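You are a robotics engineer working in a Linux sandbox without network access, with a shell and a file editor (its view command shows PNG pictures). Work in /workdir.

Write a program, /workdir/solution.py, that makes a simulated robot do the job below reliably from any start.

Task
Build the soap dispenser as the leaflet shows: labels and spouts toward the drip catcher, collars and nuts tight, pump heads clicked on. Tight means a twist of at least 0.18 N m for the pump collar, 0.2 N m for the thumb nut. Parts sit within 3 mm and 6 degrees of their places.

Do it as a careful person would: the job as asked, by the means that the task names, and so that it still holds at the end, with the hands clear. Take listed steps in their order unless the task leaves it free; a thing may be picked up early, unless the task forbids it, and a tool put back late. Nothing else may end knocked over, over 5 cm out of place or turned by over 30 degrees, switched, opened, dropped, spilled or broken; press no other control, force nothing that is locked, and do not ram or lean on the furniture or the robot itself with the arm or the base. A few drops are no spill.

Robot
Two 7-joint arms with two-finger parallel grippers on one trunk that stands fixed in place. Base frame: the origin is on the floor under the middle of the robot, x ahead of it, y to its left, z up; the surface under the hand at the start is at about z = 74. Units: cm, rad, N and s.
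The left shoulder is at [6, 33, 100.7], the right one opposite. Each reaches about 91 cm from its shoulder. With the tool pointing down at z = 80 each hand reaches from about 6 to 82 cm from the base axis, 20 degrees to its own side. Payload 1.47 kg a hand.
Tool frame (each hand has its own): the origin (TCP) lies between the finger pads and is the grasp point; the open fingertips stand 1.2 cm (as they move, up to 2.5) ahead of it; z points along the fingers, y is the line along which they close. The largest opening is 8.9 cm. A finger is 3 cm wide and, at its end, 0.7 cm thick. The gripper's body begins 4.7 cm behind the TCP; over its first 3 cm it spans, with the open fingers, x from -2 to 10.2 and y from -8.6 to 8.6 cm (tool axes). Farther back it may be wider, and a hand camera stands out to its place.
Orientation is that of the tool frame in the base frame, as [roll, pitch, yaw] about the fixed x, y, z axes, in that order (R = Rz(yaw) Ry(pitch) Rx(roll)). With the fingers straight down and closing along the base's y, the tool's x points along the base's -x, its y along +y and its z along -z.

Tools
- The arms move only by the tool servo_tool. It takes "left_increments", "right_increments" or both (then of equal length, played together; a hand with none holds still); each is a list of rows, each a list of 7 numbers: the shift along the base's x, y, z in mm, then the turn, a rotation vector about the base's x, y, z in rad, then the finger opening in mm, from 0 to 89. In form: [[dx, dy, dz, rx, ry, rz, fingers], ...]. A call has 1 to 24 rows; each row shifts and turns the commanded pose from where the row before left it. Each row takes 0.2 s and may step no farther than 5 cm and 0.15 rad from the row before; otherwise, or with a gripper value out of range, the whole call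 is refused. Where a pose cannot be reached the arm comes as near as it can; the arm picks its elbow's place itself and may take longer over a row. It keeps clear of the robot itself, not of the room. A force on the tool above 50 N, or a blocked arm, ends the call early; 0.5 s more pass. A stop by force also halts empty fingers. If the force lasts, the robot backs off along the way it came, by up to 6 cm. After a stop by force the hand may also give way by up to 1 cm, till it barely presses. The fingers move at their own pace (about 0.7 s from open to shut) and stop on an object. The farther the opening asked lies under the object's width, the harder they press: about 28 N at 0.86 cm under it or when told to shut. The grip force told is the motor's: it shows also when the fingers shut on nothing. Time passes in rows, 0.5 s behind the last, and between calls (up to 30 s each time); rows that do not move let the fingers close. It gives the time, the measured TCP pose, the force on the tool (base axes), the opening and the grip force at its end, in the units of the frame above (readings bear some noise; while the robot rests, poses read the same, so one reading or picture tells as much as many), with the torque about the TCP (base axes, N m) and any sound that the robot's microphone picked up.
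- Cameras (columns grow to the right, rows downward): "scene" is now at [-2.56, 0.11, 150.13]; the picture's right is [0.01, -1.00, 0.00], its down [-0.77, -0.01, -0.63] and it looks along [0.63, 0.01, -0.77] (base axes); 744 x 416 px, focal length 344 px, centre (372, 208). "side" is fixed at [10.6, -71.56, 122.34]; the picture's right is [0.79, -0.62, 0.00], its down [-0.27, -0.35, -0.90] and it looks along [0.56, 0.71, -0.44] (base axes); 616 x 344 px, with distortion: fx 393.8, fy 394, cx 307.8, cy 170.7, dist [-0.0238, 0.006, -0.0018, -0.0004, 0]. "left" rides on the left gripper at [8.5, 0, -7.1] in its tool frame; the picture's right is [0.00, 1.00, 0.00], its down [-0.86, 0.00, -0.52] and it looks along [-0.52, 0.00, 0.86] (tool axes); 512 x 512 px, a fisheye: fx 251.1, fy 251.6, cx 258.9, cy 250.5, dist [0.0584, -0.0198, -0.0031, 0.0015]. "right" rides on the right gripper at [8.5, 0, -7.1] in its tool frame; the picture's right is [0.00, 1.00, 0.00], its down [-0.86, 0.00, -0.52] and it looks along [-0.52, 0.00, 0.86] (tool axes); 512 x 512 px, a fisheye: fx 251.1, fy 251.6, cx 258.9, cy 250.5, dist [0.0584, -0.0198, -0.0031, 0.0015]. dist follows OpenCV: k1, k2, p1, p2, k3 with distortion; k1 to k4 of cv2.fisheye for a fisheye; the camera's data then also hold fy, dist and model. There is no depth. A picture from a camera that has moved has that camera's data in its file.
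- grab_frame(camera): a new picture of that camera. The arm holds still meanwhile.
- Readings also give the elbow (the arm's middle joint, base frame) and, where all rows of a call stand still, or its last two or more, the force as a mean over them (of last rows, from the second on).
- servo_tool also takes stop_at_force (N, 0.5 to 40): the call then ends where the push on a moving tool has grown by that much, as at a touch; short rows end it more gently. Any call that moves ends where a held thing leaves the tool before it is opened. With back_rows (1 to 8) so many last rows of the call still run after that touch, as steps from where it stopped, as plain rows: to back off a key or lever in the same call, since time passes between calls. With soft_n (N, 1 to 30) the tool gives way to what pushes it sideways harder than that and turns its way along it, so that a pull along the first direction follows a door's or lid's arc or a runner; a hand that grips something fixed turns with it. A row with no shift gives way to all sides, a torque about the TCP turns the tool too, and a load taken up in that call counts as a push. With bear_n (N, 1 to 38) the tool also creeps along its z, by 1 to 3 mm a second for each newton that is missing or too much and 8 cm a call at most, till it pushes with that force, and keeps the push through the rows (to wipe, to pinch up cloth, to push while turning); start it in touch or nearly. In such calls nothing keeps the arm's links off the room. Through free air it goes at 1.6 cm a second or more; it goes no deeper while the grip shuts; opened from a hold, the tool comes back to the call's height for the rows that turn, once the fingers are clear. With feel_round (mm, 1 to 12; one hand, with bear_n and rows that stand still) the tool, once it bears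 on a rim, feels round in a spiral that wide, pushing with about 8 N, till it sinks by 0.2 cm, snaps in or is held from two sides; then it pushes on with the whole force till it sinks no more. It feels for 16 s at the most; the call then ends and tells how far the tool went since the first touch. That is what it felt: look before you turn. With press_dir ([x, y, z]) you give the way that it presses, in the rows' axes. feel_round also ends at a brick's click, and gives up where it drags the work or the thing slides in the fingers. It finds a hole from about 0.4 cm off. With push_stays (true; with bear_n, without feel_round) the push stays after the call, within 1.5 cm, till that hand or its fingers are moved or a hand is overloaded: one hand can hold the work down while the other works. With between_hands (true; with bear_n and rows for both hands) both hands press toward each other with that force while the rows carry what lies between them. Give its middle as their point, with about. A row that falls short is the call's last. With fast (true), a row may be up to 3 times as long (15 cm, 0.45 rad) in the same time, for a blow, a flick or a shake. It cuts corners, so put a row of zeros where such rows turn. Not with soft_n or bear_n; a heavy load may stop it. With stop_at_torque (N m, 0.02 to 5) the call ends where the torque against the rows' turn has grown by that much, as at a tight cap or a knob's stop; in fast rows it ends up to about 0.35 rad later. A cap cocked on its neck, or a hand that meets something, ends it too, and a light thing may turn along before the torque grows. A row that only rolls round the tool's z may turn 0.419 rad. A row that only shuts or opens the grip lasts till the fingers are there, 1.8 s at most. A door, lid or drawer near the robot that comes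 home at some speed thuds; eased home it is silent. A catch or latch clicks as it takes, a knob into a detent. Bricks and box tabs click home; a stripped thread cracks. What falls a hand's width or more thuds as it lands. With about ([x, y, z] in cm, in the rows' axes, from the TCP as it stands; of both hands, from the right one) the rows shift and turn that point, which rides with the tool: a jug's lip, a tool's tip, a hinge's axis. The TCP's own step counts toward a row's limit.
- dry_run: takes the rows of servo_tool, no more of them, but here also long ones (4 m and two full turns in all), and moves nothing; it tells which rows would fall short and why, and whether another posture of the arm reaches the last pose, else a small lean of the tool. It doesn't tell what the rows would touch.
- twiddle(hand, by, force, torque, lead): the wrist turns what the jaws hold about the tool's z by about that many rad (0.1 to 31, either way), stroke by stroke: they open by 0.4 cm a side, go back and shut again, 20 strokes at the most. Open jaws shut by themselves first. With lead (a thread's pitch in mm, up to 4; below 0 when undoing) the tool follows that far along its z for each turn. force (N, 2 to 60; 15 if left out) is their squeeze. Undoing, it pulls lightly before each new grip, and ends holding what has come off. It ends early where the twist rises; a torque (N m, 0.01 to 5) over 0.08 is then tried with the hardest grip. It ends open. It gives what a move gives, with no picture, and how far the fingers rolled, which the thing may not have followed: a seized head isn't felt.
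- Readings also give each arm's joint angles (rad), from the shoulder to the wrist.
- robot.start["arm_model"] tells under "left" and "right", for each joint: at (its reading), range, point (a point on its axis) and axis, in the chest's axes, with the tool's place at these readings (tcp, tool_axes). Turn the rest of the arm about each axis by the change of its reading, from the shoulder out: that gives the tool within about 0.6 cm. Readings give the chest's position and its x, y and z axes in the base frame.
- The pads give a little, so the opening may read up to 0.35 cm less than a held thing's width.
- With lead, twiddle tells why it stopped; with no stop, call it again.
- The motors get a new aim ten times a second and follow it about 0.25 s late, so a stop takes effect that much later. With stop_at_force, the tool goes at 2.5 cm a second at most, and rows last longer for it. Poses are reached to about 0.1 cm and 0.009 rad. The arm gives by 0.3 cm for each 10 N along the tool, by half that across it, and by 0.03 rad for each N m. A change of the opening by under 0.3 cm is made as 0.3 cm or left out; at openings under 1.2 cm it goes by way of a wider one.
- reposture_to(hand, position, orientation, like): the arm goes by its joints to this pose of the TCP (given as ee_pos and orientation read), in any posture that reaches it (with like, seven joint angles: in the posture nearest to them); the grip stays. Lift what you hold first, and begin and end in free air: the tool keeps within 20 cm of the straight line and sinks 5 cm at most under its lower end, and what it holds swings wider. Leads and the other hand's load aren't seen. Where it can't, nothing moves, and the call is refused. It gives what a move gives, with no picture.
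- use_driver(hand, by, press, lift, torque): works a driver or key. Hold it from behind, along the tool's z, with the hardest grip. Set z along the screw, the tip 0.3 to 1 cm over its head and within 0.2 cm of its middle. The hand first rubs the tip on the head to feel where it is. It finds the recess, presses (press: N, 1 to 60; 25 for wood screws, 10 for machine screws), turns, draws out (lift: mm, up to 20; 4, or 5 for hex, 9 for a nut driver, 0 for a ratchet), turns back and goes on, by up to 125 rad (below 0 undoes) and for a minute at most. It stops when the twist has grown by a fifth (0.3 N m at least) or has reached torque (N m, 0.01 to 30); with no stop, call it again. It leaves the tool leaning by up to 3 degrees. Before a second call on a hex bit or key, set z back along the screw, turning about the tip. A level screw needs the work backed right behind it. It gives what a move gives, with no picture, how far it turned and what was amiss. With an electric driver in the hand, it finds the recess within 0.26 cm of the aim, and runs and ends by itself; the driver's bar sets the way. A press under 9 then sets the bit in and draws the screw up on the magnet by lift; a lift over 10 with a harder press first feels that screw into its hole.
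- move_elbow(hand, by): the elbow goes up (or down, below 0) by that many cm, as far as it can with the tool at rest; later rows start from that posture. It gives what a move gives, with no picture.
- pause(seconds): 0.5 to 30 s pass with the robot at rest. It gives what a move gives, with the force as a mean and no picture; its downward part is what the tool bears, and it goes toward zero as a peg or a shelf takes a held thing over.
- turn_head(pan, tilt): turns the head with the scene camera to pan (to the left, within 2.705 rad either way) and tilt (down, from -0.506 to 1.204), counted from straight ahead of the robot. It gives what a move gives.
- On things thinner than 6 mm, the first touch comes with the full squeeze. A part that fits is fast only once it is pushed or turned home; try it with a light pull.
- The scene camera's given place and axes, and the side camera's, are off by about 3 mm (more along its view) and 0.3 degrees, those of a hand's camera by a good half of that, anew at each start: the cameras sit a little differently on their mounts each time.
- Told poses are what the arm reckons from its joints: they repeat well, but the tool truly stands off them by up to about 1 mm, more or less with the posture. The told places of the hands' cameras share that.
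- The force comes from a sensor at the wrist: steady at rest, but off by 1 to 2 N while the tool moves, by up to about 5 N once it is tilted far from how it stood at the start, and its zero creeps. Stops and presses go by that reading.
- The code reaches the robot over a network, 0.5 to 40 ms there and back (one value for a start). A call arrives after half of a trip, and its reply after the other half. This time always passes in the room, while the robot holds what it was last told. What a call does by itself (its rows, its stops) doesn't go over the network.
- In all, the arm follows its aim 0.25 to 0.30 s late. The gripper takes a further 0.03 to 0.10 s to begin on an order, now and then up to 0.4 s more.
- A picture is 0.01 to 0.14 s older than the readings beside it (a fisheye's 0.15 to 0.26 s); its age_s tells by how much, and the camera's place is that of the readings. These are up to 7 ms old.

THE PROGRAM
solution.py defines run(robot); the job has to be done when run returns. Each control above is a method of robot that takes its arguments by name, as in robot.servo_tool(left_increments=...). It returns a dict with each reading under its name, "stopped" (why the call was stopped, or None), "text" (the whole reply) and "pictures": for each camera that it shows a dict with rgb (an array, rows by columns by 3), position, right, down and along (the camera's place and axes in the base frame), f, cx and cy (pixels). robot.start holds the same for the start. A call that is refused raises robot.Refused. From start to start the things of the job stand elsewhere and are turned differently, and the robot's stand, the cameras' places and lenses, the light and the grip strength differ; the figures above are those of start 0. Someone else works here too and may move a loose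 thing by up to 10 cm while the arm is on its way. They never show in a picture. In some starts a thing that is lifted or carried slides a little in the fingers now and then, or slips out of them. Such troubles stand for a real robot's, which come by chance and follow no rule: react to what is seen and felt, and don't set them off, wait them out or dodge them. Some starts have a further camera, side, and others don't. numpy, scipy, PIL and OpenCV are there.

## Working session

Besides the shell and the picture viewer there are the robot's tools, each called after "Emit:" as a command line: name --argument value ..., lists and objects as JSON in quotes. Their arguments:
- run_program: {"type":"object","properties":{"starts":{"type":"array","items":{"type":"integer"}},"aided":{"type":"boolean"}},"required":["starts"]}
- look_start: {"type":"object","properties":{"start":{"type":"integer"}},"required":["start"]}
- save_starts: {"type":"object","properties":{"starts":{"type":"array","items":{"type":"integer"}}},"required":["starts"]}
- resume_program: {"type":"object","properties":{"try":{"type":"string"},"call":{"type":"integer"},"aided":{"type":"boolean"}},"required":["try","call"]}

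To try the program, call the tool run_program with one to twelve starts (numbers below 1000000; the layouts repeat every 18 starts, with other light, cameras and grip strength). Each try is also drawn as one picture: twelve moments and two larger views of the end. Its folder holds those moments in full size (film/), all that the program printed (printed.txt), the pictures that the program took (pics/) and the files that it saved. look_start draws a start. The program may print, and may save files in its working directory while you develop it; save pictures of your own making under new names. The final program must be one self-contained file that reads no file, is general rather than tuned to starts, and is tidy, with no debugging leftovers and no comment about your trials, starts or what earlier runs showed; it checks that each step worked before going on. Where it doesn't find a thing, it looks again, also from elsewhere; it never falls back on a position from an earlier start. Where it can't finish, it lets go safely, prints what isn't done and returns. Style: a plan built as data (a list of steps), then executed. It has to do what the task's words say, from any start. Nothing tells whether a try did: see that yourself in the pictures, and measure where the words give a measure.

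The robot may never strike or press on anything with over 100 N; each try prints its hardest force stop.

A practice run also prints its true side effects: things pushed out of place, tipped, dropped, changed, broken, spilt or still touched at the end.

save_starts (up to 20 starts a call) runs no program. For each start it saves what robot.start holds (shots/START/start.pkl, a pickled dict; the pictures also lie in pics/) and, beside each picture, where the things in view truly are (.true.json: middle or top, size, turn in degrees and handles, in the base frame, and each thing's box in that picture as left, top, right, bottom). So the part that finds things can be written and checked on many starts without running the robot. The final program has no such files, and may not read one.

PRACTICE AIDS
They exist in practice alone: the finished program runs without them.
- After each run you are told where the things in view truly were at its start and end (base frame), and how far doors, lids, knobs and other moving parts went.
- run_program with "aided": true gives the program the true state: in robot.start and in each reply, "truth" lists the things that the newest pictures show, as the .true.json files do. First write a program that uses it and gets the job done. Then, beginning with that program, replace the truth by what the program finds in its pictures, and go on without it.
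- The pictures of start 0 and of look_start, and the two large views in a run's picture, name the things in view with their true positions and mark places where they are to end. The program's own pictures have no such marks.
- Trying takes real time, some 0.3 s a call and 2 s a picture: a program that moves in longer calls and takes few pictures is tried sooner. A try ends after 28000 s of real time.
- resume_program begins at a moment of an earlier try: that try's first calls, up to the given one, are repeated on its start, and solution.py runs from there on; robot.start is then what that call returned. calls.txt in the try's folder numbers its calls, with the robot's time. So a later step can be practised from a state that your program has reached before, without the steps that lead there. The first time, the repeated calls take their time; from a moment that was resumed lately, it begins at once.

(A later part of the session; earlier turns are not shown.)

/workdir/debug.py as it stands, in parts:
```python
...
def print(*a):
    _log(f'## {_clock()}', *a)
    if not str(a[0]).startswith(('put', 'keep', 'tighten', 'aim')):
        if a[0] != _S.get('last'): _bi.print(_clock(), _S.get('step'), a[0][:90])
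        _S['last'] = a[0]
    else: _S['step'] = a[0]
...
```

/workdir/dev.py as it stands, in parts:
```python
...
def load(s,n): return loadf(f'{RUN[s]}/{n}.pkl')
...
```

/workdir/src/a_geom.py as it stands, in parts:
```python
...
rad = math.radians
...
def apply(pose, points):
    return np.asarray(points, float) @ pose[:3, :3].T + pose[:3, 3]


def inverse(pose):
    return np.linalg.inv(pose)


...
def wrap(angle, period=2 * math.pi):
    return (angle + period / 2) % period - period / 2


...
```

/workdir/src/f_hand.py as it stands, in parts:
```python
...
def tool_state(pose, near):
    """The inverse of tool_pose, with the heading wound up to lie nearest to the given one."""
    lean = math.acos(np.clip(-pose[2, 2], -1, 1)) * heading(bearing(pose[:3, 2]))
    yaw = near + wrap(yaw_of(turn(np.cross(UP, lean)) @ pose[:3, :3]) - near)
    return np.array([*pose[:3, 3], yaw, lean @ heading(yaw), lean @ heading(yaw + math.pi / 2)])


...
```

```bash
cd /workdir && cat > lg.sh <<'EOF'
#!/bin/bash
# lg.sh run start t0 t1 : compact log between two robot times
awk -v a=$3 -v b=$4 '{ if ($1 ~ /^\[/ && $2 ~ /^[0-9.]+$/) t=$2; if (t>=a && t<=b) print }' runs/$(printf %03d $1)_start$2/log.txt | sed -e 's/ servo / /; s/ j [-0-9.,]* e [0-9]*//; s/stopped in row/row/; s/ (\(left\|right\) hand)//; s/^\[[0-9]*\] look/  look/' | cut -c1-${5:-170}
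EOF
chmod +x lg.sh; echo S2; ./lg.sh 16 2 118 145; echo; ./lg.sh 16 2 215 262 | grep -v look
```

```text
S2
[42] 118.8 l n5  p 41.97,3.11,83.25 a -78.9,-0.2,-0.1 F 0.2,0.2,0 w 2.48
[43] 122.9 l n18 stop=6 p 41.95,3.06,77.21 a -79.4,-0.2,-0.1 F 0,-0.1,0.1 w 2.48
   lower over -0.04 goal [41.97  3.12 77.25]
  look v018 left
   pin drip catcher True m0.87 s0.85 (43.81,3.48,74.00 y10.9 t0.0) TRUE [43.8, 3.5] z[74.0, 75.6] y11.0 t0
[45] 124.3 l n3  p 41.96,3.05,77.3 a -79.3,-0.1,0.1 F 0.4,0.1,2 w 0.32
  look v019 left
   pin drip catcher True m0.81 s0.58 (43.81,3.43,74.00 y10.7 t0.0) TRUE [43.8, 3.4] z[74.0, 75.7] y11.0 t2
   gauge CATCHER m0.86 s0.55 tool shift [ 0.    0.02 -0.11] rot [0.43 0.56 0.14]
[47] 126.4 l n9  p 41.98,3.11,84.22 a -79.3,0,-0.1 F -0.1,-0.2,0 w 0.0 row 9: the held thing left the tool
## 126.4   again: it slipped out of the fingers
[48] 127.7 l n3  p 41.98,3.11,84.22 a -79.3,0,-0.1 F -0.1,0.1,0 w 1.48
[49] 131.8 l n18  p 37.33,7.2,97.58 a -39.5,18.6,-0.2 F -0.1,0.1,0.3 w 1.48
[50] 133.6 l n3  p 37.33,7.2,97.58 a -39.5,18.6,-0.2 F -0.1,0.1,0.3 w 8.88
  look v020 left
   refind drip catcher True (38.94,2.10,74.00 y15.6 t0.0) TRUE [39.0, 2.1] z[74.0, 75.6] y16.0 t0
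   plan drip catcher 0.1s 1.3 l True (58.83,-0.02,75.20 y-0.0 t0.0) [-74.   0.   0.] -90
[52] 138.4 l n18  p 37.15,1.63,84.3 a -74.3,-0.2,0 F 0,0.1,0.1 w 2.48
  look v021 left
   pin drip catcher True m0.96 s0.85 (39.04,2.12,74.00 y15.7 t0.0) TRUE [39.0, 2.1] z[74.0, 75.6] y16.0 t0
[54] 139.9 l n5  p 37.3,1.59,83.24 a -74.3,-0.2,0 F 0.3,0.3,0 w 2.48
[55] 143.8 l n17 stop=6 p 37.31,1.56,77.26 a -74.3,-0.2,0 F -0.1,-0.1,0 w 2.48
   lower over 0.01 goal [37.24  1.61 77.25]
  look v022 left
   pin drip catcher True m0.81 s0.85 (39.06,2.12,74.00 y15.8 t0.0) TRUE [39.0, 2.1] z[74.0, 75.6] y16.0 t0

[87] 230.5 l n3 bear=8 feel=3 p 65.26,7.22,89.03 a -72.5,3.2,-1.3 F 0.9,1,5.2 w 2.4 the left tool went since the first touch: [0.28, 0.0, -0.08]
[88] 231.5 l n12 stop=4 p 65.14,7.14,89.01 a -72,3.1,-1.7 F -0.2,0.1,-1.4 w 2.4 row 3: TOUCH
   lower over 2.08 goal [65.26  7.22 86.93]
[89] 233.1 l n5  p 65.03,7.12,90.48 a -72,3.2,-1.7 F 0.2,0.1,-2.5 w 2.4
[90] 235.2 l n8  p 64.87,7.13,90.57 a -71.4,3.2,-1.7 F 0.3,0.3,-2.5 w 2.4
   gauge SHAMPOO m0.48 s0.74 tool shift [ 0.16  0.02 -0.22] rot [-3.01 -0.27  0.16]
   held shampoo SLID (65.04,6.30,79.08 y0.5 t3.0) TRUE [64.6, 7.5] z[78.5, 90.0] y-12.0 t4
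[92] 237.5 l n8  p 64.88,7.21,90.27 a -71.4,0.2,-0.9 F 0.2,-0.1,-2.4 w 2.4
[93] 239.0 l n19 stop=5 p 64.89,7.16,89.04 a -71.9,0.2,-0.9 F 0,0.1,-1.6 w 2.4 row 5: TOUCH
   lower over 2.33 goal [64.87  7.21 86.71]
[94] 256.1 l n3 bear=8 feel=3 p 64.99,7.34,88.96 a -71.6,0.6,-0.7 F -0.6,-0.7,5.5 w 2.4 the left tool went since the first touch: [0.03, 0.18, -0.1]
[95] 257.1 l n12 stop=4 p 64.99,7.41,88.95 a -72,0.8,-0.8 F 0.1,0,-1.7 w 2.4 row 2: TOUCH
   lower over 2.24 goal [64.99  7.34 86.71]
[96] 258.6 l n5  p 64.96,7.49,90.26 a -72.5,0.2,-1.2 F 0.1,0.2,-2.2 w 2.4
## 258.6   again: the shampoo doesn't go down to its seat
[97] 259.5 l n2 stop=8 p 64.99,7.47,90.79 a -72.5,0.2,-1.1 F 0.3,0,-2.7 w 2.4
```

```bash
cd /workdir && echo S3; ./lg.sh 16 3 262 362 | grep -v "look\|plan"; echo S7;  ./lg.sh 16 7 512 535
```

```text
S3
[93] 262.9 l n8  p 65.02,12.16,90.99 a -111.9,13.5,1.6 F -0.1,0.2,-2.7 w 2.39
   gauge SHAMPOO m0.59 s0.74 tool shift [ 0.08 -0.02 -0.22] rot [-2.54  0.15  0.56]
   held shampoo SLID (64.90,11.54,79.05 y0.7 t2.2) TRUE [65.2, 12.3] z[78.7, 90.1] y8.0 t3
[95] 265.2 l n8  p 65.02,12.08,90.8 a -113,11.3,1.5 F 0,-0.1,-2.7 w 2.39
[96] 266.8 l n19 stop=5 p 65.04,12.12,89.28 a -112.9,11.3,1.6 F 0.2,-0.2,-2 w 2.39 row 6: TOUCH
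   lower over 2.13 goal [65.   12.14 87.15]
[97] 284.0 l n3 bear=8 feel=3 p 64.96,11.99,89.12 a -112.6,11,1.8 F 1.1,-1,4.6 w 2.39 the left tool went since the first touch: [-0.13, -0.1, -0.16]
[98] 285.1 l n11 stop=4 p 64.84,11.98,89.15 a -112.8,10.9,1.7 F 0,-0.4,-2.4 w 2.39 row 3: TOUCH
   lower over 2.00 goal [64.96 11.99 87.15]
[99] 286.6 l n5  p 64.77,12.03,90.7 a -112.8,11.2,1.2 F -0.1,-0.1,-2.6 w 2.39
[100] 288.9 l n8  p 64.96,12.26,90.72 a -112.8,11.2,1.2 F 0.1,-0.3,-3 w 2.39
   gauge SHAMPOO m0.55 s0.73 tool shift [ 0.11 -0.02 -0.2 ] rot [-2.9   0.19  0.9 ]
   held shampoo SLID (64.87,11.51,78.99 y0.7 t2.8) TRUE [65.2, 12.5] z[78.6, 90.0] y8.0 t3
[102] 291.2 l n8  p 64.97,12.18,90.56 a -113.6,8.7,0.5 F -0.2,-0.2,-2.9 w 2.39
[103] 292.8 l n19 stop=5 p 64.95,12.11,89.18 a -113.6,8.7,0.4 F -0.1,-0.4,-2.2 w 2.39 row 5: TOUCH
   lower over 2.22 goal [65.01 12.14 86.96]
[104] 310.0 l n3 bear=8 feel=3 p 65.24,12.08,89.1 a -113.6,8.6,0.5 F -1.5,2.2,5.2 w 2.39 the left tool went since the first touch: [0.2, -0.02, -0.07]
[105] 311.0 l n12 stop=4 p 65.14,11.91,89.07 a -112.8,8.6,0.6 F 0.2,0,-1.3 w 2.39 row 3: TOUCH
   lower over 2.11 goal [65.24 12.08 86.96]
[106] 312.6 l n5  p 65.02,11.87,90.48 a -112.8,8.7,0.3 F -0.2,-0.3,-3.1 w 2.39
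## 312.6   again: the shampoo doesn't go down to its seat
[107] 313.6 l n2 stop=8 p 65,11.87,90.99 a -112.8,8.7,0.3 F -0.2,-0.4,-3.1 w 2.39
[108] 319.1 l n24  p 74.57,28.59,100.79 a 7.8,8.5,0.6 F -0.4,-0.8,-3.3 w 2.39
[109] 321.3 l n8  p 74.54,28.55,92.73 a 7.7,8.5,0.6 F -0.3,-0.4,-2.8 w 2.39
   gauge SHAMPOO m0.47 s0.74 tool shift [-0.11 -0.08  0.26] rot [ 4.02 -2.68  4.36]
   held shampoo SLID (73.74,28.76,80.75 y125.4 t4.9) TRUE [74.3, 28.6] z[80.1, 91.2] y128.0 t1
[111] 324.0 l n10  p 81.28,29.41,93.02 a 3.3,13.4,-0.7 F -0.1,-0.4,-2.9 w 2.39
[112] 328.4 l n24 stop=5 p 81.48,29.43,86.76 a 3.3,13.5,-0.6 F -0.2,0,-1.9 w 2.39 row 19: TOUCH
   lower over 0.75 goal [81.51 29.35 86.01]
[113] 330.3 l n7  p 81.53,29.45,92.99 a 3.3,13.4,-0.5 F -0.1,-0.4,-3 w 2.39
[114] 332.9 l n10  p 74.57,28.9,92.96 a 3.3,13.2,-0.1 F 0.1,-0.2,-3 w 2.39
   gauge SHAMPOO m0.70 s0.75 tool shift [-0.22  0.01  0.38] rot [-2.11  1.29  1.71]
   held shampoo SLID (75.11,29.06,80.54 y122.8 t2.4) TRUE [74.8, 28.9] z[80.2, 91.6] y123.0 t3
[116] 335.6 l n10  p 80.14,29.43,93.45 a 1.3,10.7,-0.3 F -0.3,-0.1,-2.9 w 2.39
[117] 340.8 l n24 stop=5 p 81.67,29.31,86.57 a 1.3,10.6,-0.3 F -0.9,-0.4,-1.5 w 2.39 row 23: TOUCH
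   lower over 0.14 goal [81.72 29.37 86.43]
[118] 342.1 l n3  p 81.67,29.32,86.56 a 1.3,10.6,-0.3 F -0.4,-0.1,-0.1 w 4.39
[119] 344.7 l n10  p 81.7,29.33,93.54 a 1.4,14.2,-0.2 F -0.2,-0.3,0 w 4.39
   confirm shampoo m0.76 s1.00 (81.75,29.48,74.00 y121.0 t0.0) -> (81.67,29.38,74.00 y120.6 t0.0) TRUE [81.6, 29.3] z[74.0, 85.0] y121.0 t0
   base m0.65 s0.45 (64.90,5.16,74.00 y-0.3 t0.0)
[121] 347.1 l n8  p 81.49,29.39,93.32 a 0.9,15.9,-0.2 F -0.1,-0.4,0 w 4.39
   pin shampoo True m0.72 s1.00 (81.63,29.36,74.00 y119.9 t0.0) TRUE [81.6, 29.3] z[74.0, 85.0] y121.0 t0
[123] 348.8 l n5  p 81.5,29.41,92.31 a -0,16.4,-0.2 F -0.2,-0.3,-0.3 w 4.39
[124] 353.0 l n18 stop=6 p 81.49,29.34,86.3 a -0.1,16.2,0.3 F -0.2,0,0 w 4.39
   lower over -0.01 goal [81.48 29.36 86.31]
   pin shampoo True m0.73 s0.87 (81.63,29.38,74.00 y122.0 t0.0) TRUE [81.6, 29.3] z[74.0, 85.0] y121.0 t0
[126] 354.4 l n3  p 81.49,29.33,86.32 a -0.1,16.2,0.3 F 0,-0.7,0.2 w 2.44
   pin shampoo True m0.63 s0.75 (81.63,29.41,74.00 y121.5 t0.0) TRUE [81.6, 29.3] z[74.0, 85.0] y121.0 t0
   gauge SHAMPOO m0.69 s0.73 tool shift [-0.11  0.01  0.13] rot [-0.24  0.14 -0.84]
[128] 356.2 l n9  p 81.47,29.36,93.43 a -0.1,16.3,0.3 F -0.4,0,0.2 w 0.0 row 7: the held thing left the tool
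## 356.2   again: it slipped out of the fingers
[129] 357.5 l n3  p 81.46,29.36,93.42 a -0.1,16.3,0.3 F -0.2,-0.1,-0.1 w 1.47
[130] 360.1 l n10  p 75.84,29.59,96.53 a -2.8,30,0 F -0.2,0.1,0 w 1.47
[131] 361.9 l n3  p 75.84,29.59,96.53 a -2.8,30,0 F -0.2,0,-0.2 w 8.88
   refind shampoo False (81.62,29.42,74.00 y0.0 t0.0) TRUE [88.0, 33.6] z[74.0, 79.4] y-50.0 t90
S7
[227] 512.5 l n1  p 63.64,36.26,83.6 a -87.3,7.9,0.1 F 0.4,-0.1,0 w 6.28
  look v076 left
   pin lock bar True m0.92 s0.77 (64.03,26.29,74.00 y2.6 t0.0) TRUE [64.0, 26.1] z[74.0, 74.9] y2.0 t0
[229] 514.1 l n5  p 63.57,36.37,82.63 a -87.3,7.9,0.1 F 0.1,-0.1,0 w 6.28
[230] 518.3 l n18 stop=6 p 63.62,36.35,76.59 a -87.3,7.9,0.1 F 0.2,-0.1,-0.1 w 6.28
   lower over -0.01 goal [63.58 36.32 76.6 ]
  look v077 left
   pin lock bar True m0.72 s0.62 (64.05,26.30,74.00 y2.6 t0.0) TRUE [64.0, 26.1] z[74.0, 74.9] y2.0 t0
[232] 519.8 l n3  p 63.62,36.36,76.6 a -87.4,7.9,0.2 F 0.5,0.1,-0.2 w 5.0
  look v078 left
   pin lock bar True m0.69 s0.60 (64.05,26.29,74.00 y2.4 t0.0) TRUE [64.0, 26.1] z[74.0, 74.9] y2.0 t0
   gauge BAR m0.76 s0.60 tool shift [ 0.05  0.   -0.07] rot [-0.06 -0.06 -0.24]
[234] 521.3 l n9  p 63.6,36.37,82.86 a -87.4,8,0.3 F -0.2,0,0.4 w 0.0 row 6: the held thing left the tool
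## 521.3   again: it slipped out of the fingers
[235] 522.7 l n3  p 63.61,36.38,82.86 a -87.3,8,0.1 F 0.3,-0.1,0.1 w 1.48
[236] 528.1 l n24  p 57.13,26.89,97.06 a -6.6,24.1,-0.1 F 0.1,0,-0.2 w 1.48
[237] 529.9 l n3  p 57.13,26.89,97.06 a -6.6,24.1,-0.1 F 0.1,0,0 w 8.84
  look v079 left
   refind lock bar True (64.09,26.32,74.00 y2.2 t0.0) TRUE [64.0, 26.3] z[74.0, 74.9] y2.0 t0
   plan lock bar 0.0s 1.8 l True (70.10,-4.94,84.55 y0.1 t0.0) [-88.   8.   0.] -90
```

```bash
cd /workdir && ./lg.sh 16 2 195 216 ; ./lg.sh 16 3 225 244; ./lg.sh 16 4 285 305; grep -h "held" runs/016*/log.txt | grep SLID | cut -c1-130 | grep -v "shampoo\|body"
```

```text
[80] 204.9 l n3 bear=8 feel=3 p 64.68,7.07,89.12 a -70.2,6,-1.6 F 1.3,1,5.9 w 2.44 the left tool went since the first touch: [-0.22, 0.06, -0.2]
[81] 205.9 l n11 stop=4 p 64.61,7.04,89.08 a -71.1,5.8,-2.1 F 0,0.1,-1.5 w 2.44 row 2: TOUCH
   lower over 1.85 goal [64.68  7.07 87.23]
[82] 207.4 l n5  p 64.48,6.94,90.82 a -71.1,5.9,-2 F 0,0,-2.6 w 2.44
[83] 209.6 l n8  p 64.87,7.07,90.87 a -72.7,5.8,-2 F 0.1,0.1,-2.6 w 2.44
  look v030 left
   gauge SHAMPOO m0.49 s0.73 tool shift [ 0.14  0.   -0.3 ] rot [-2.5  -0.64 -0.48]
   held shampoo SLID (65.05,6.40,79.16 y-0.9 t2.5) TRUE [64.6, 7.3] z[78.7, 90.1] y-11.0 t3
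[85] 211.8 l n8  p 64.91,7.26,90.51 a -71.8,3.3,-1.6 F 0,0.6,-2.4 w 2.44
[86] 213.4 l n19 stop=5 p 64.91,7.22,89.11 a -71.8,3.3,-1.6 F 0.6,0.2,-2.2 w 2.4 row 5: TOUCH
   lower over 2.18 goal [64.9   7.18 86.93]
[80] 225.0 l n18 stop=6 p 81.62,29.37,86.24 a 10.1,15.9,0.1 F 0,-0.3,0.1 w 4.37
   lower over -0.07 goal [81.61 29.42 86.31]
  look v028 left
   pin shampoo True m0.68 s0.92 (81.76,29.49,74.00 y121.1 t0.0) TRUE [81.7, 29.4] z[74.0, 85.0] y119.0 t0
[82] 226.6 l n3  p 81.63,29.35,86.27 a 10.1,15.9,0.1 F 0.2,-0.9,0.2 w 2.48
  look v029 left
   pin shampoo True m0.62 s0.74 (81.75,29.48,74.00 y121.0 t0.0) TRUE [81.7, 29.4] z[74.0, 85.0] y119.0 t0
   gauge SHAMPOO m0.66 s0.73 tool shift [-0.08  0.01  0.08] rot [-0.12  0.01 -0.93]
[84] 229.1 l n9  p 81.62,29.46,93.21 a 10.1,15.9,0.1 F -0.6,-0.3,-2.8 w 2.48
[85] 234.7 l n24  p 64.98,12.08,101.27 a -110.9,16.1,-0.3 F -0.2,-0.1,-2.7 w 2.48
[86] 236.9 l n8  p 65.01,12.07,91.1 a -111,16,0.2 F 0.1,-0.2,-2.8 w 2.48
  look v030 left
   gauge SHAMPOO m0.58 s0.73 tool shift [ 0.13  0.08 -0.09] rot [-1.4   2.62  0.9 ]
   held shampoo SLID (64.46,11.56,78.95 y0.8 t3.0) TRUE [65.0, 12.0] z[78.8, 89.8] y-2.0 t0
[88] 239.2 l n8  p 65.01,12.13,90.95 a -112.6,13.5,1.9 F -0.3,-0.3,-2.8 w 2.48
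[89] 240.8 l n19 stop=5 p 65.03,12.14,89.47 a -112.6,13.5,1.9 F 0,-0.6,-2.1 w 2.48 row 6: TOUCH
   lower over 2.10 goal [64.99 12.15 87.37]
[119] 300.3 r n3 bear=8 feel=3 p 64.98,-12.13,89.08 a -51.1,6.4,1.8 F 0.2,0.6,5.2 w 2.45 the right tool went since the first touch: [0.03, -0.1, -0.14]
[120] 301.3 r n10 stop=4 p 64.91,-12.21,89.15 a -51.7,6.3,1.7 F 0.2,-0.2,-0.7 w 2.45 row 2: TOUCH
   lower over 1.56 goal [ 64.98 -12.13  87.59]
[121] 302.9 r n5  p 64.89,-12.36,91.06 a -52.1,6.7,1.3 F -0.2,-0.5,-2.7 w 2.45
   held drip catcher SLID (58.93,-6.04,78.02 y0.3 t0.8) TRUE [58.9, -6.0] z[77.9, 79.9] y-180.0 t4
   held drip catcher SLID (58.90,3.91,78.03 y0.5 t1.0) TRUE [58.8, 4.0] z[78.0, 79.9] y0.0 t4
   held conditioner SLID (64.42,-0.03,78.94 y-0.7 t1.9) TRUE [64.9, 0.0] z[78.8, 89.8] y0.0 t0
   held conditioner SLID (65.35,0.07,78.86 y-0.9 t2.0) TRUE [65.2, 0.0] z[78.7, 90.0] y-1.0 t3
   held drip catcher SLID (58.82,0.94,78.32 y-178.9 t1.1) TRUE [58.7, 1.0] z[78.0, 80.0] y-180.0 t5
   held drip catcher SLID (58.88,-0.93,78.06 y0.5 t0.7) TRUE [58.8, -0.9] z[78.0, 79.9] y-180.0 t4
   held conditioner SLID (58.34,-7.56,78.85 y-0.9 t0.9) TRUE [58.3, -7.4] z[78.8, 89.9] y0.0 t1
   held drip catcher SLID (58.80,14.13,78.07 y0.5 t1.2) TRUE [58.8, 14.2] z[78.0, 80.0] y-180.0 t5
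   held drip catcher SLID (58.83,-6.01,78.03 y0.0 t0.7) TRUE [58.9, -5.9] z[77.9, 79.9] y0.0 t5
   held conditioner SLID (59.39,-14.46,78.86 y0.1 t0.9) TRUE [59.7, -14.5] z[78.8, 89.8] y0.0 t0
   held drip catcher SLID (64.01,-1.06,78.11 y0.8 t1.0) TRUE [63.9, -1.1] z[77.9, 79.9] y0.0 t5
   held drip catcher SLID (58.90,5.95,78.24 y-179.3 t0.9) TRUE [58.9, 6.0] z[77.9, 79.9] y0.0 t5
```

```bash
cd /workdir && cat > slides.py <<'EOF'
from dev import *
run=int(sys.argv[1]); thr=float(sys.argv[2]) if len(sys.argv)>2 else 0.2
KEY={'shampoo':'shampoo','conditioner':'conditioner','body wash':'body','lock bar':'bar','drip catcher':'catcher','pump tube':'tube','thumb nut':'nut','pump head':'head','pump collar':'collar'}
for d in sorted(glob.glob(f'runs/{run:03d}_start*')):
    prev=None; last=None; n=0
    for f in sorted(glob.glob(d+'/v*.pkl')):
        D=pickle.load(open(f,'rb'))
        if D['hold'] and D['truth']:
            name=D['hold'][0]
            def get(D):
                T=[t for t in D['truth'] if KEY[name] in t['name']]
                if not T: return None
                t=min(T,key=lambda t:np.linalg.norm(np.array(t['centre'])-D['tool'][:3,3])); 
                return apply(inverse(D['tool']),t['centre']), wrap(rad(t['yaw'])-tool_state(D['tool'],0)[3]), t['tilt']
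            first = not prev['hold']
            if first: ref=get(prev); n+=1
            now=get(D)
            if first and now and ref:
                dp=now[0]-ref[0]; dy=math.degrees(wrap(now[1]-ref[1]))
                if np.abs(dp).max()>thr or abs(dy)>2 or (now[2]>2 and 'catcher' not in name): print(d[5:],f[-8:-4],name,'d',dp.round(2),'yaw',round(dy),'tilt',now[2],'w',prev['width'],D['width'])
        prev=D
    print(d,'holds',n)
EOF
python slides.py 16; python slides.py 15
```

```text
016_start1 v022 shampoo d [-0.13 -0.09  0.43] yaw 0 tilt 0 w 2.39 2.39
runs/016_start1 holds 4
runs/016_start2 holds 14
runs/016_start3 holds 2
runs/016_start4 holds 5
runs/016_start5 holds 2
runs/016_start6 holds 5
016_start7 v025 shampoo d [0.31 0.1  0.09] yaw 0 tilt 0 w 2.48 2.48
runs/016_start7 holds 11
016_start8 v048 shampoo d [-0.28 -0.06 -0.06] yaw 0 tilt 0 w 2.48 2.48
runs/016_start8 holds 2
runs/015_start0 holds 9
runs/015_start2 holds 0
runs/015_start4 holds 10
```

```bash
cd /workdir && grep -A7 "look v022" runs/016_start1/log.txt | cut -c1-150 | grep -v "servo n[0-9]*  p"; grep -A7 "look v025" runs/016_start7/log.txt | cut -c1-150| grep -v "servo n[0-9]*  p";  grep -A7 "look v048" runs/016_start8/log.txt | cut -c1-150| grep -v "servo n[0-9]*  p"; grep -h "base m" runs/016_start[27]/log.txt | awk '{printf "%s %s %s %s| ", $2,$3,$4,$5}'; echo; grep -h -B3 "it has been moved\|sit right" runs/016*/log.txt | grep "pin\|again" | cut -c1-140; grep -m3 -B2 "didn't shut" runs/016_start[27]/log.txt | cut -c12-150;  grep -m1 -B8 "label of" runs/016_start[15]/log.txt | cut -c12-150 | grep -v servo
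```

```text
[58] look v022 left
   gauge SHAMPOO m0.75 s0.75 tool shift [-0.03 -0.03  0.4 ] rot [0.4  0.25 0.51]
   held shampoo SLID (58.92,0.66,78.34 y0.8 t0.6) TRUE [58.8, 0.6] z[78.3, 89.3] y0.0 t0
[60] 162.2 l servo n19 stop=5 p 64.98,-2.94,87.78 a -30.3,8.5,-0.3 F 0.1,0.2,-0.9 w 2.39 j -0.2,1,0.1 e 119 stopped in row 17 (left hand): TOUCH
   lower over 0.04 goal [64.91 -2.88 87.74]
[67] look v025 left
   gauge SHAMPOO m0.66 s0.72 tool shift [ 0.05 -0.04  0.1 ] rot [-1.15 -0.49  0.92]
   held shampoo SLID (70.13,1.72,78.72 y1.0 t1.2) TRUE [70.0, 1.8] z[78.8, 89.8] y0.0 t0
[69] 179.6 l servo n19 stop=5 p 70.27,2.22,87.52 a -100.5,15.1,-0.6 F 0.2,0.1,-1.3 w 2.48 j 0,1.3,-1.4 e 112 stopped in row 17 (left hand): TOUCH
   lower over -0.05 goal [70.25  2.27 87.57]
[129] look v048 left
   gauge SHAMPOO m0.71 s0.76 tool shift [0.01 0.03 0.02] rot [-0.03 -0.78 -0.05]
   held shampoo  (59.60,12.51,78.74 y0.1 t0.1) TRUE [59.5, 12.5] z[78.7, 89.8] y-1.0 t0
[131] 306.5 l servo n19 stop=5 p 65.09,17.02,87.2 a 39.4,0,-0 F 0.1,0.3,-2.3 w 2.48 j -0.6,1.1,1.3 e 120 stopped in row 16 (left hand): TOUCH
   lower over 0.01 goal [65.12 17.05 87.19]
m0.85 s0.83 (65.01,0.02,74.00 y0.1| m0.88 s0.61 (64.93,-0.15,74.00 y-0.0| m0.83 s0.73 (64.87,-0.17,74.00 y-0.1| m0.86 s0.78 (64.95,-0.04,74.00 y-0.0| m0.81 s0.61 (65.02,0.05,74.00 y-0.1| m0.65 s0.50 (64.94,-0.02,74.00 y-0.0| m0.68 s0.42 (64.91,-0.03,74.00 y-0.1| m0.70 s0.44 (64.89,-0.02,74.00 y-0.1| m0.71 s0.50 (64.92,-0.05,74.00 y0.0| m0.73 s0.46 (64.93,-0.02,74.00 y-0.0| m0.66 s0.50 (64.92,-0.02,74.00 y-0.0| m0.69 s0.51 (64.91,-0.01,74.00 y0.0| m0.83 s0.24 (65.00,-0.08,74.00 y-0.1| m0.65 s0.38 (64.96,-0.05,74.00 y-0.2| m0.85 s0.83 (70.15,-4.91,74.00 y0.1| m0.84 s0.76 (70.17,-4.90,74.00 y0.1| m0.83 s0.55 (70.14,-4.91,74.00 y0.1| m0.57 s0.46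 (70.07,-4.89,74.00 y-0.0| m0.71 s0.43 (70.07,-4.89,74.00 y-0.1| m0.73 s0.49 (70.06,-4.89,74.00 y0.0| m0.67 s0.43 (70.05,-4.96,74.00 y-0.0| m0.70 s0.42 (70.05,-4.90,74.00 y-0.0| m0.64 s0.49 (70.07,-4.93,74.00 y0.1| m0.56 s0.41 (70.29,-4.92,74.00 y-0.9| m0.93 s0.26 (70.22,-4.91,74.00 y0.1| 
   pin pump tube False m0.54 s0.47 (68.78,-31.98,74.60 y0.0 t0.0) TRUE [68.9, -32.0] z[74.6, 88.1] y166.0 t0
## 540.6   again: it doesn't sit right in the fingers
   pin drip catcher False m0.02 s0.83 (36.58,18.47,74.00 y172.7 t0.0) TRUE [39.7, 25.6] z[74.0, 75.6] y173.0 t0
## 129.1   again: it has been moved
   pin body wash False m0.51 s0.92 (47.09,7.91,74.00 y18.9 t0.0) TRUE [47.1, 7.8] z[74.0, 85.0] y19.0 t0
## 240.1   again: it has been moved
   pin shampoo False m0.52 s0.74 (74.37,40.35,74.00 y-124.6 t0.0) TRUE [74.4, 40.3] z[74.0, 85.0] y-127.0 t0
## 179.0   again: it doesn't sit right in the fingers
   pin shampoo False m0.53 s0.92 (74.38,40.25,74.00 y-123.2 t0.0) TRUE [74.4, 40.3] z[74.0, 85.0] y-127.0 t0
## 216.1   again: it has been moved
   pin shampoo False m0.52 s0.91 (74.38,40.39,74.00 y-125.4 t0.0) TRUE [74.4, 40.3] z[74.0, 85.0] y-127.0 t0
## 252.1   again: it has been moved
art2/log.txt-   pin thumb nut True m0.80 s1.00 (44.86,-39.85,74.40 y0.0 t0.0) TRUE [45.0, -39.8] z[74.4, 75.8] y169.0 t0
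art2/log.txt-[362] 833.0 r servo n3  p 44.78,-39.97,77.5 a 59.7,14.9,-0.2 F 0.4,0.2,0.6 w 2.68 j 0.6,0.4,-1.8 e 129
art2/log.txt:## 833.0   again: the fingers didn't shut on it

art2/log.txt-   pin thumb nut True m0.80 s1.00 (44.82,-39.77,74.40 y0.0 t0.0) TRUE [44.9, -39.8] z[74.4, 75.8] y169.0 t0
art2/log.txt-[373] 854.6 r servo n3  p 44.81,-39.89,77.45 a 60.1,15.3,0.2 F 0.5,0.3,-0.2 w 2.68 j 0.6,0.5,-1.8 e 129
art2/log.txt:## 854.6   again: the fingers didn't shut on it

art2/log.txt-   pin thumb nut True m0.80 s1.00 (44.80,-39.80,74.40 y0.0 t0.0) TRUE [44.9, -39.7] z[74.4, 75.8] y169.0 t0
art2/log.txt-[384] 876.3 r servo n3  p 44.77,-39.89,77.39 a 60,15,0.1 F 0.3,0.1,0.3 w 2.68 j 0.6,0.5,-1.8 e 129
art2/log.txt:## 876.3   again: the fingers didn't shut on it

art7/log.txt-   pin thumb nut True m0.84 s1.00 (61.47,-48.08,74.40 y0.0 t0.0) TRUE [61.4, -48.2] z[74.4, 75.8] y-176.0 t0
art7/log.txt-[261] 583.5 r servo n3  p 61.46,-48.12,77.29 a 75,5.2,0.3 F -0.8,0.9,1 w 2.68 j 0.3,0.8,-1.8 e 122
art7/log.txt:## 583.5   again: the fingers didn't shut on it

art7/log.txt-   pin thumb nut True m0.83 s1.00 (61.44,-48.05,74.40 y0.0 t0.0) TRUE [61.4, -48.2] z[74.4, 75.8] y-176.0 t0
art7/log.txt-[274] 609.6 r servo n3  p 61.5,-48.07,77.15 a 75,-0.3,-0.1 F -0.7,0.9,0.6 w 2.68 j 0.2,0.8,-1.7 e 122
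art7/log.txt:## 609.6   again: the fingers didn't shut on it

art7/log.txt-   pin thumb nut True m0.84 s1.00 (61.47,-48.08,74.40 y0.0 t0.0) TRUE [61.4, -48.2] z[74.4, 75.8] y-176.0 t0
art7/log.txt-[287] 636.1 r servo n3  p 61.45,-48.06,77.15 a 75.3,0.2,-0.1 F -0.6,0.5,1.2 w 2.68 j 0.2,0.8,-1.7 e 122
art7/log.txt:## 636.1   again: the fingers didn't shut on it
art1/log.txt-[106] look v035 left
art1/log.txt-   confirm body wash m0.74 s0.92 (65.03,-16.92,75.20 y0.1 t0.0) -> (65.05,-16.96,75.20 y0.3 t0.0) TRUE [65.0, -17.1] z[75.2, 8
art1/log.txt-   base m0.88 s0.31 (65.03,-9.94,74.00 y0.1 t0.0)
art1/log.txt-[110] look v036 right
art1/log.txt-   pin body wash False m0.29 s0.13 (65.47,-17.18,75.20 y1.8 t0.0) TRUE [65.0, -17.1] z[75.2, 86.2] y0.0 t0
art1/log.txt:## 280.0   again: the label of the body wash isn't to be seen

art5/log.txt-[72] look v027 left
art5/log.txt-   confirm shampoo m0.77 s0.92 (64.90,17.11,75.20 y0.1 t0.0) -> (64.95,17.02,75.20 y-0.9 t0.0) TRUE [65.0, 17.0] z[75.2, 86.2]
art5/log.txt-   base m0.81 s0.65 (64.95,10.01,74.00 y0.1 t0.0)
art5/log.txt-[75] look v028 left
art5/log.txt-   pin shampoo False m0.24 s0.09 (65.28,17.30,75.20 y-3.5 t0.0) TRUE [65.0, 17.0] z[75.2, 86.2] y-1.0 t0
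art5/log.txt:## 184.9   again: the label of the shampoo isn't to be seen
```

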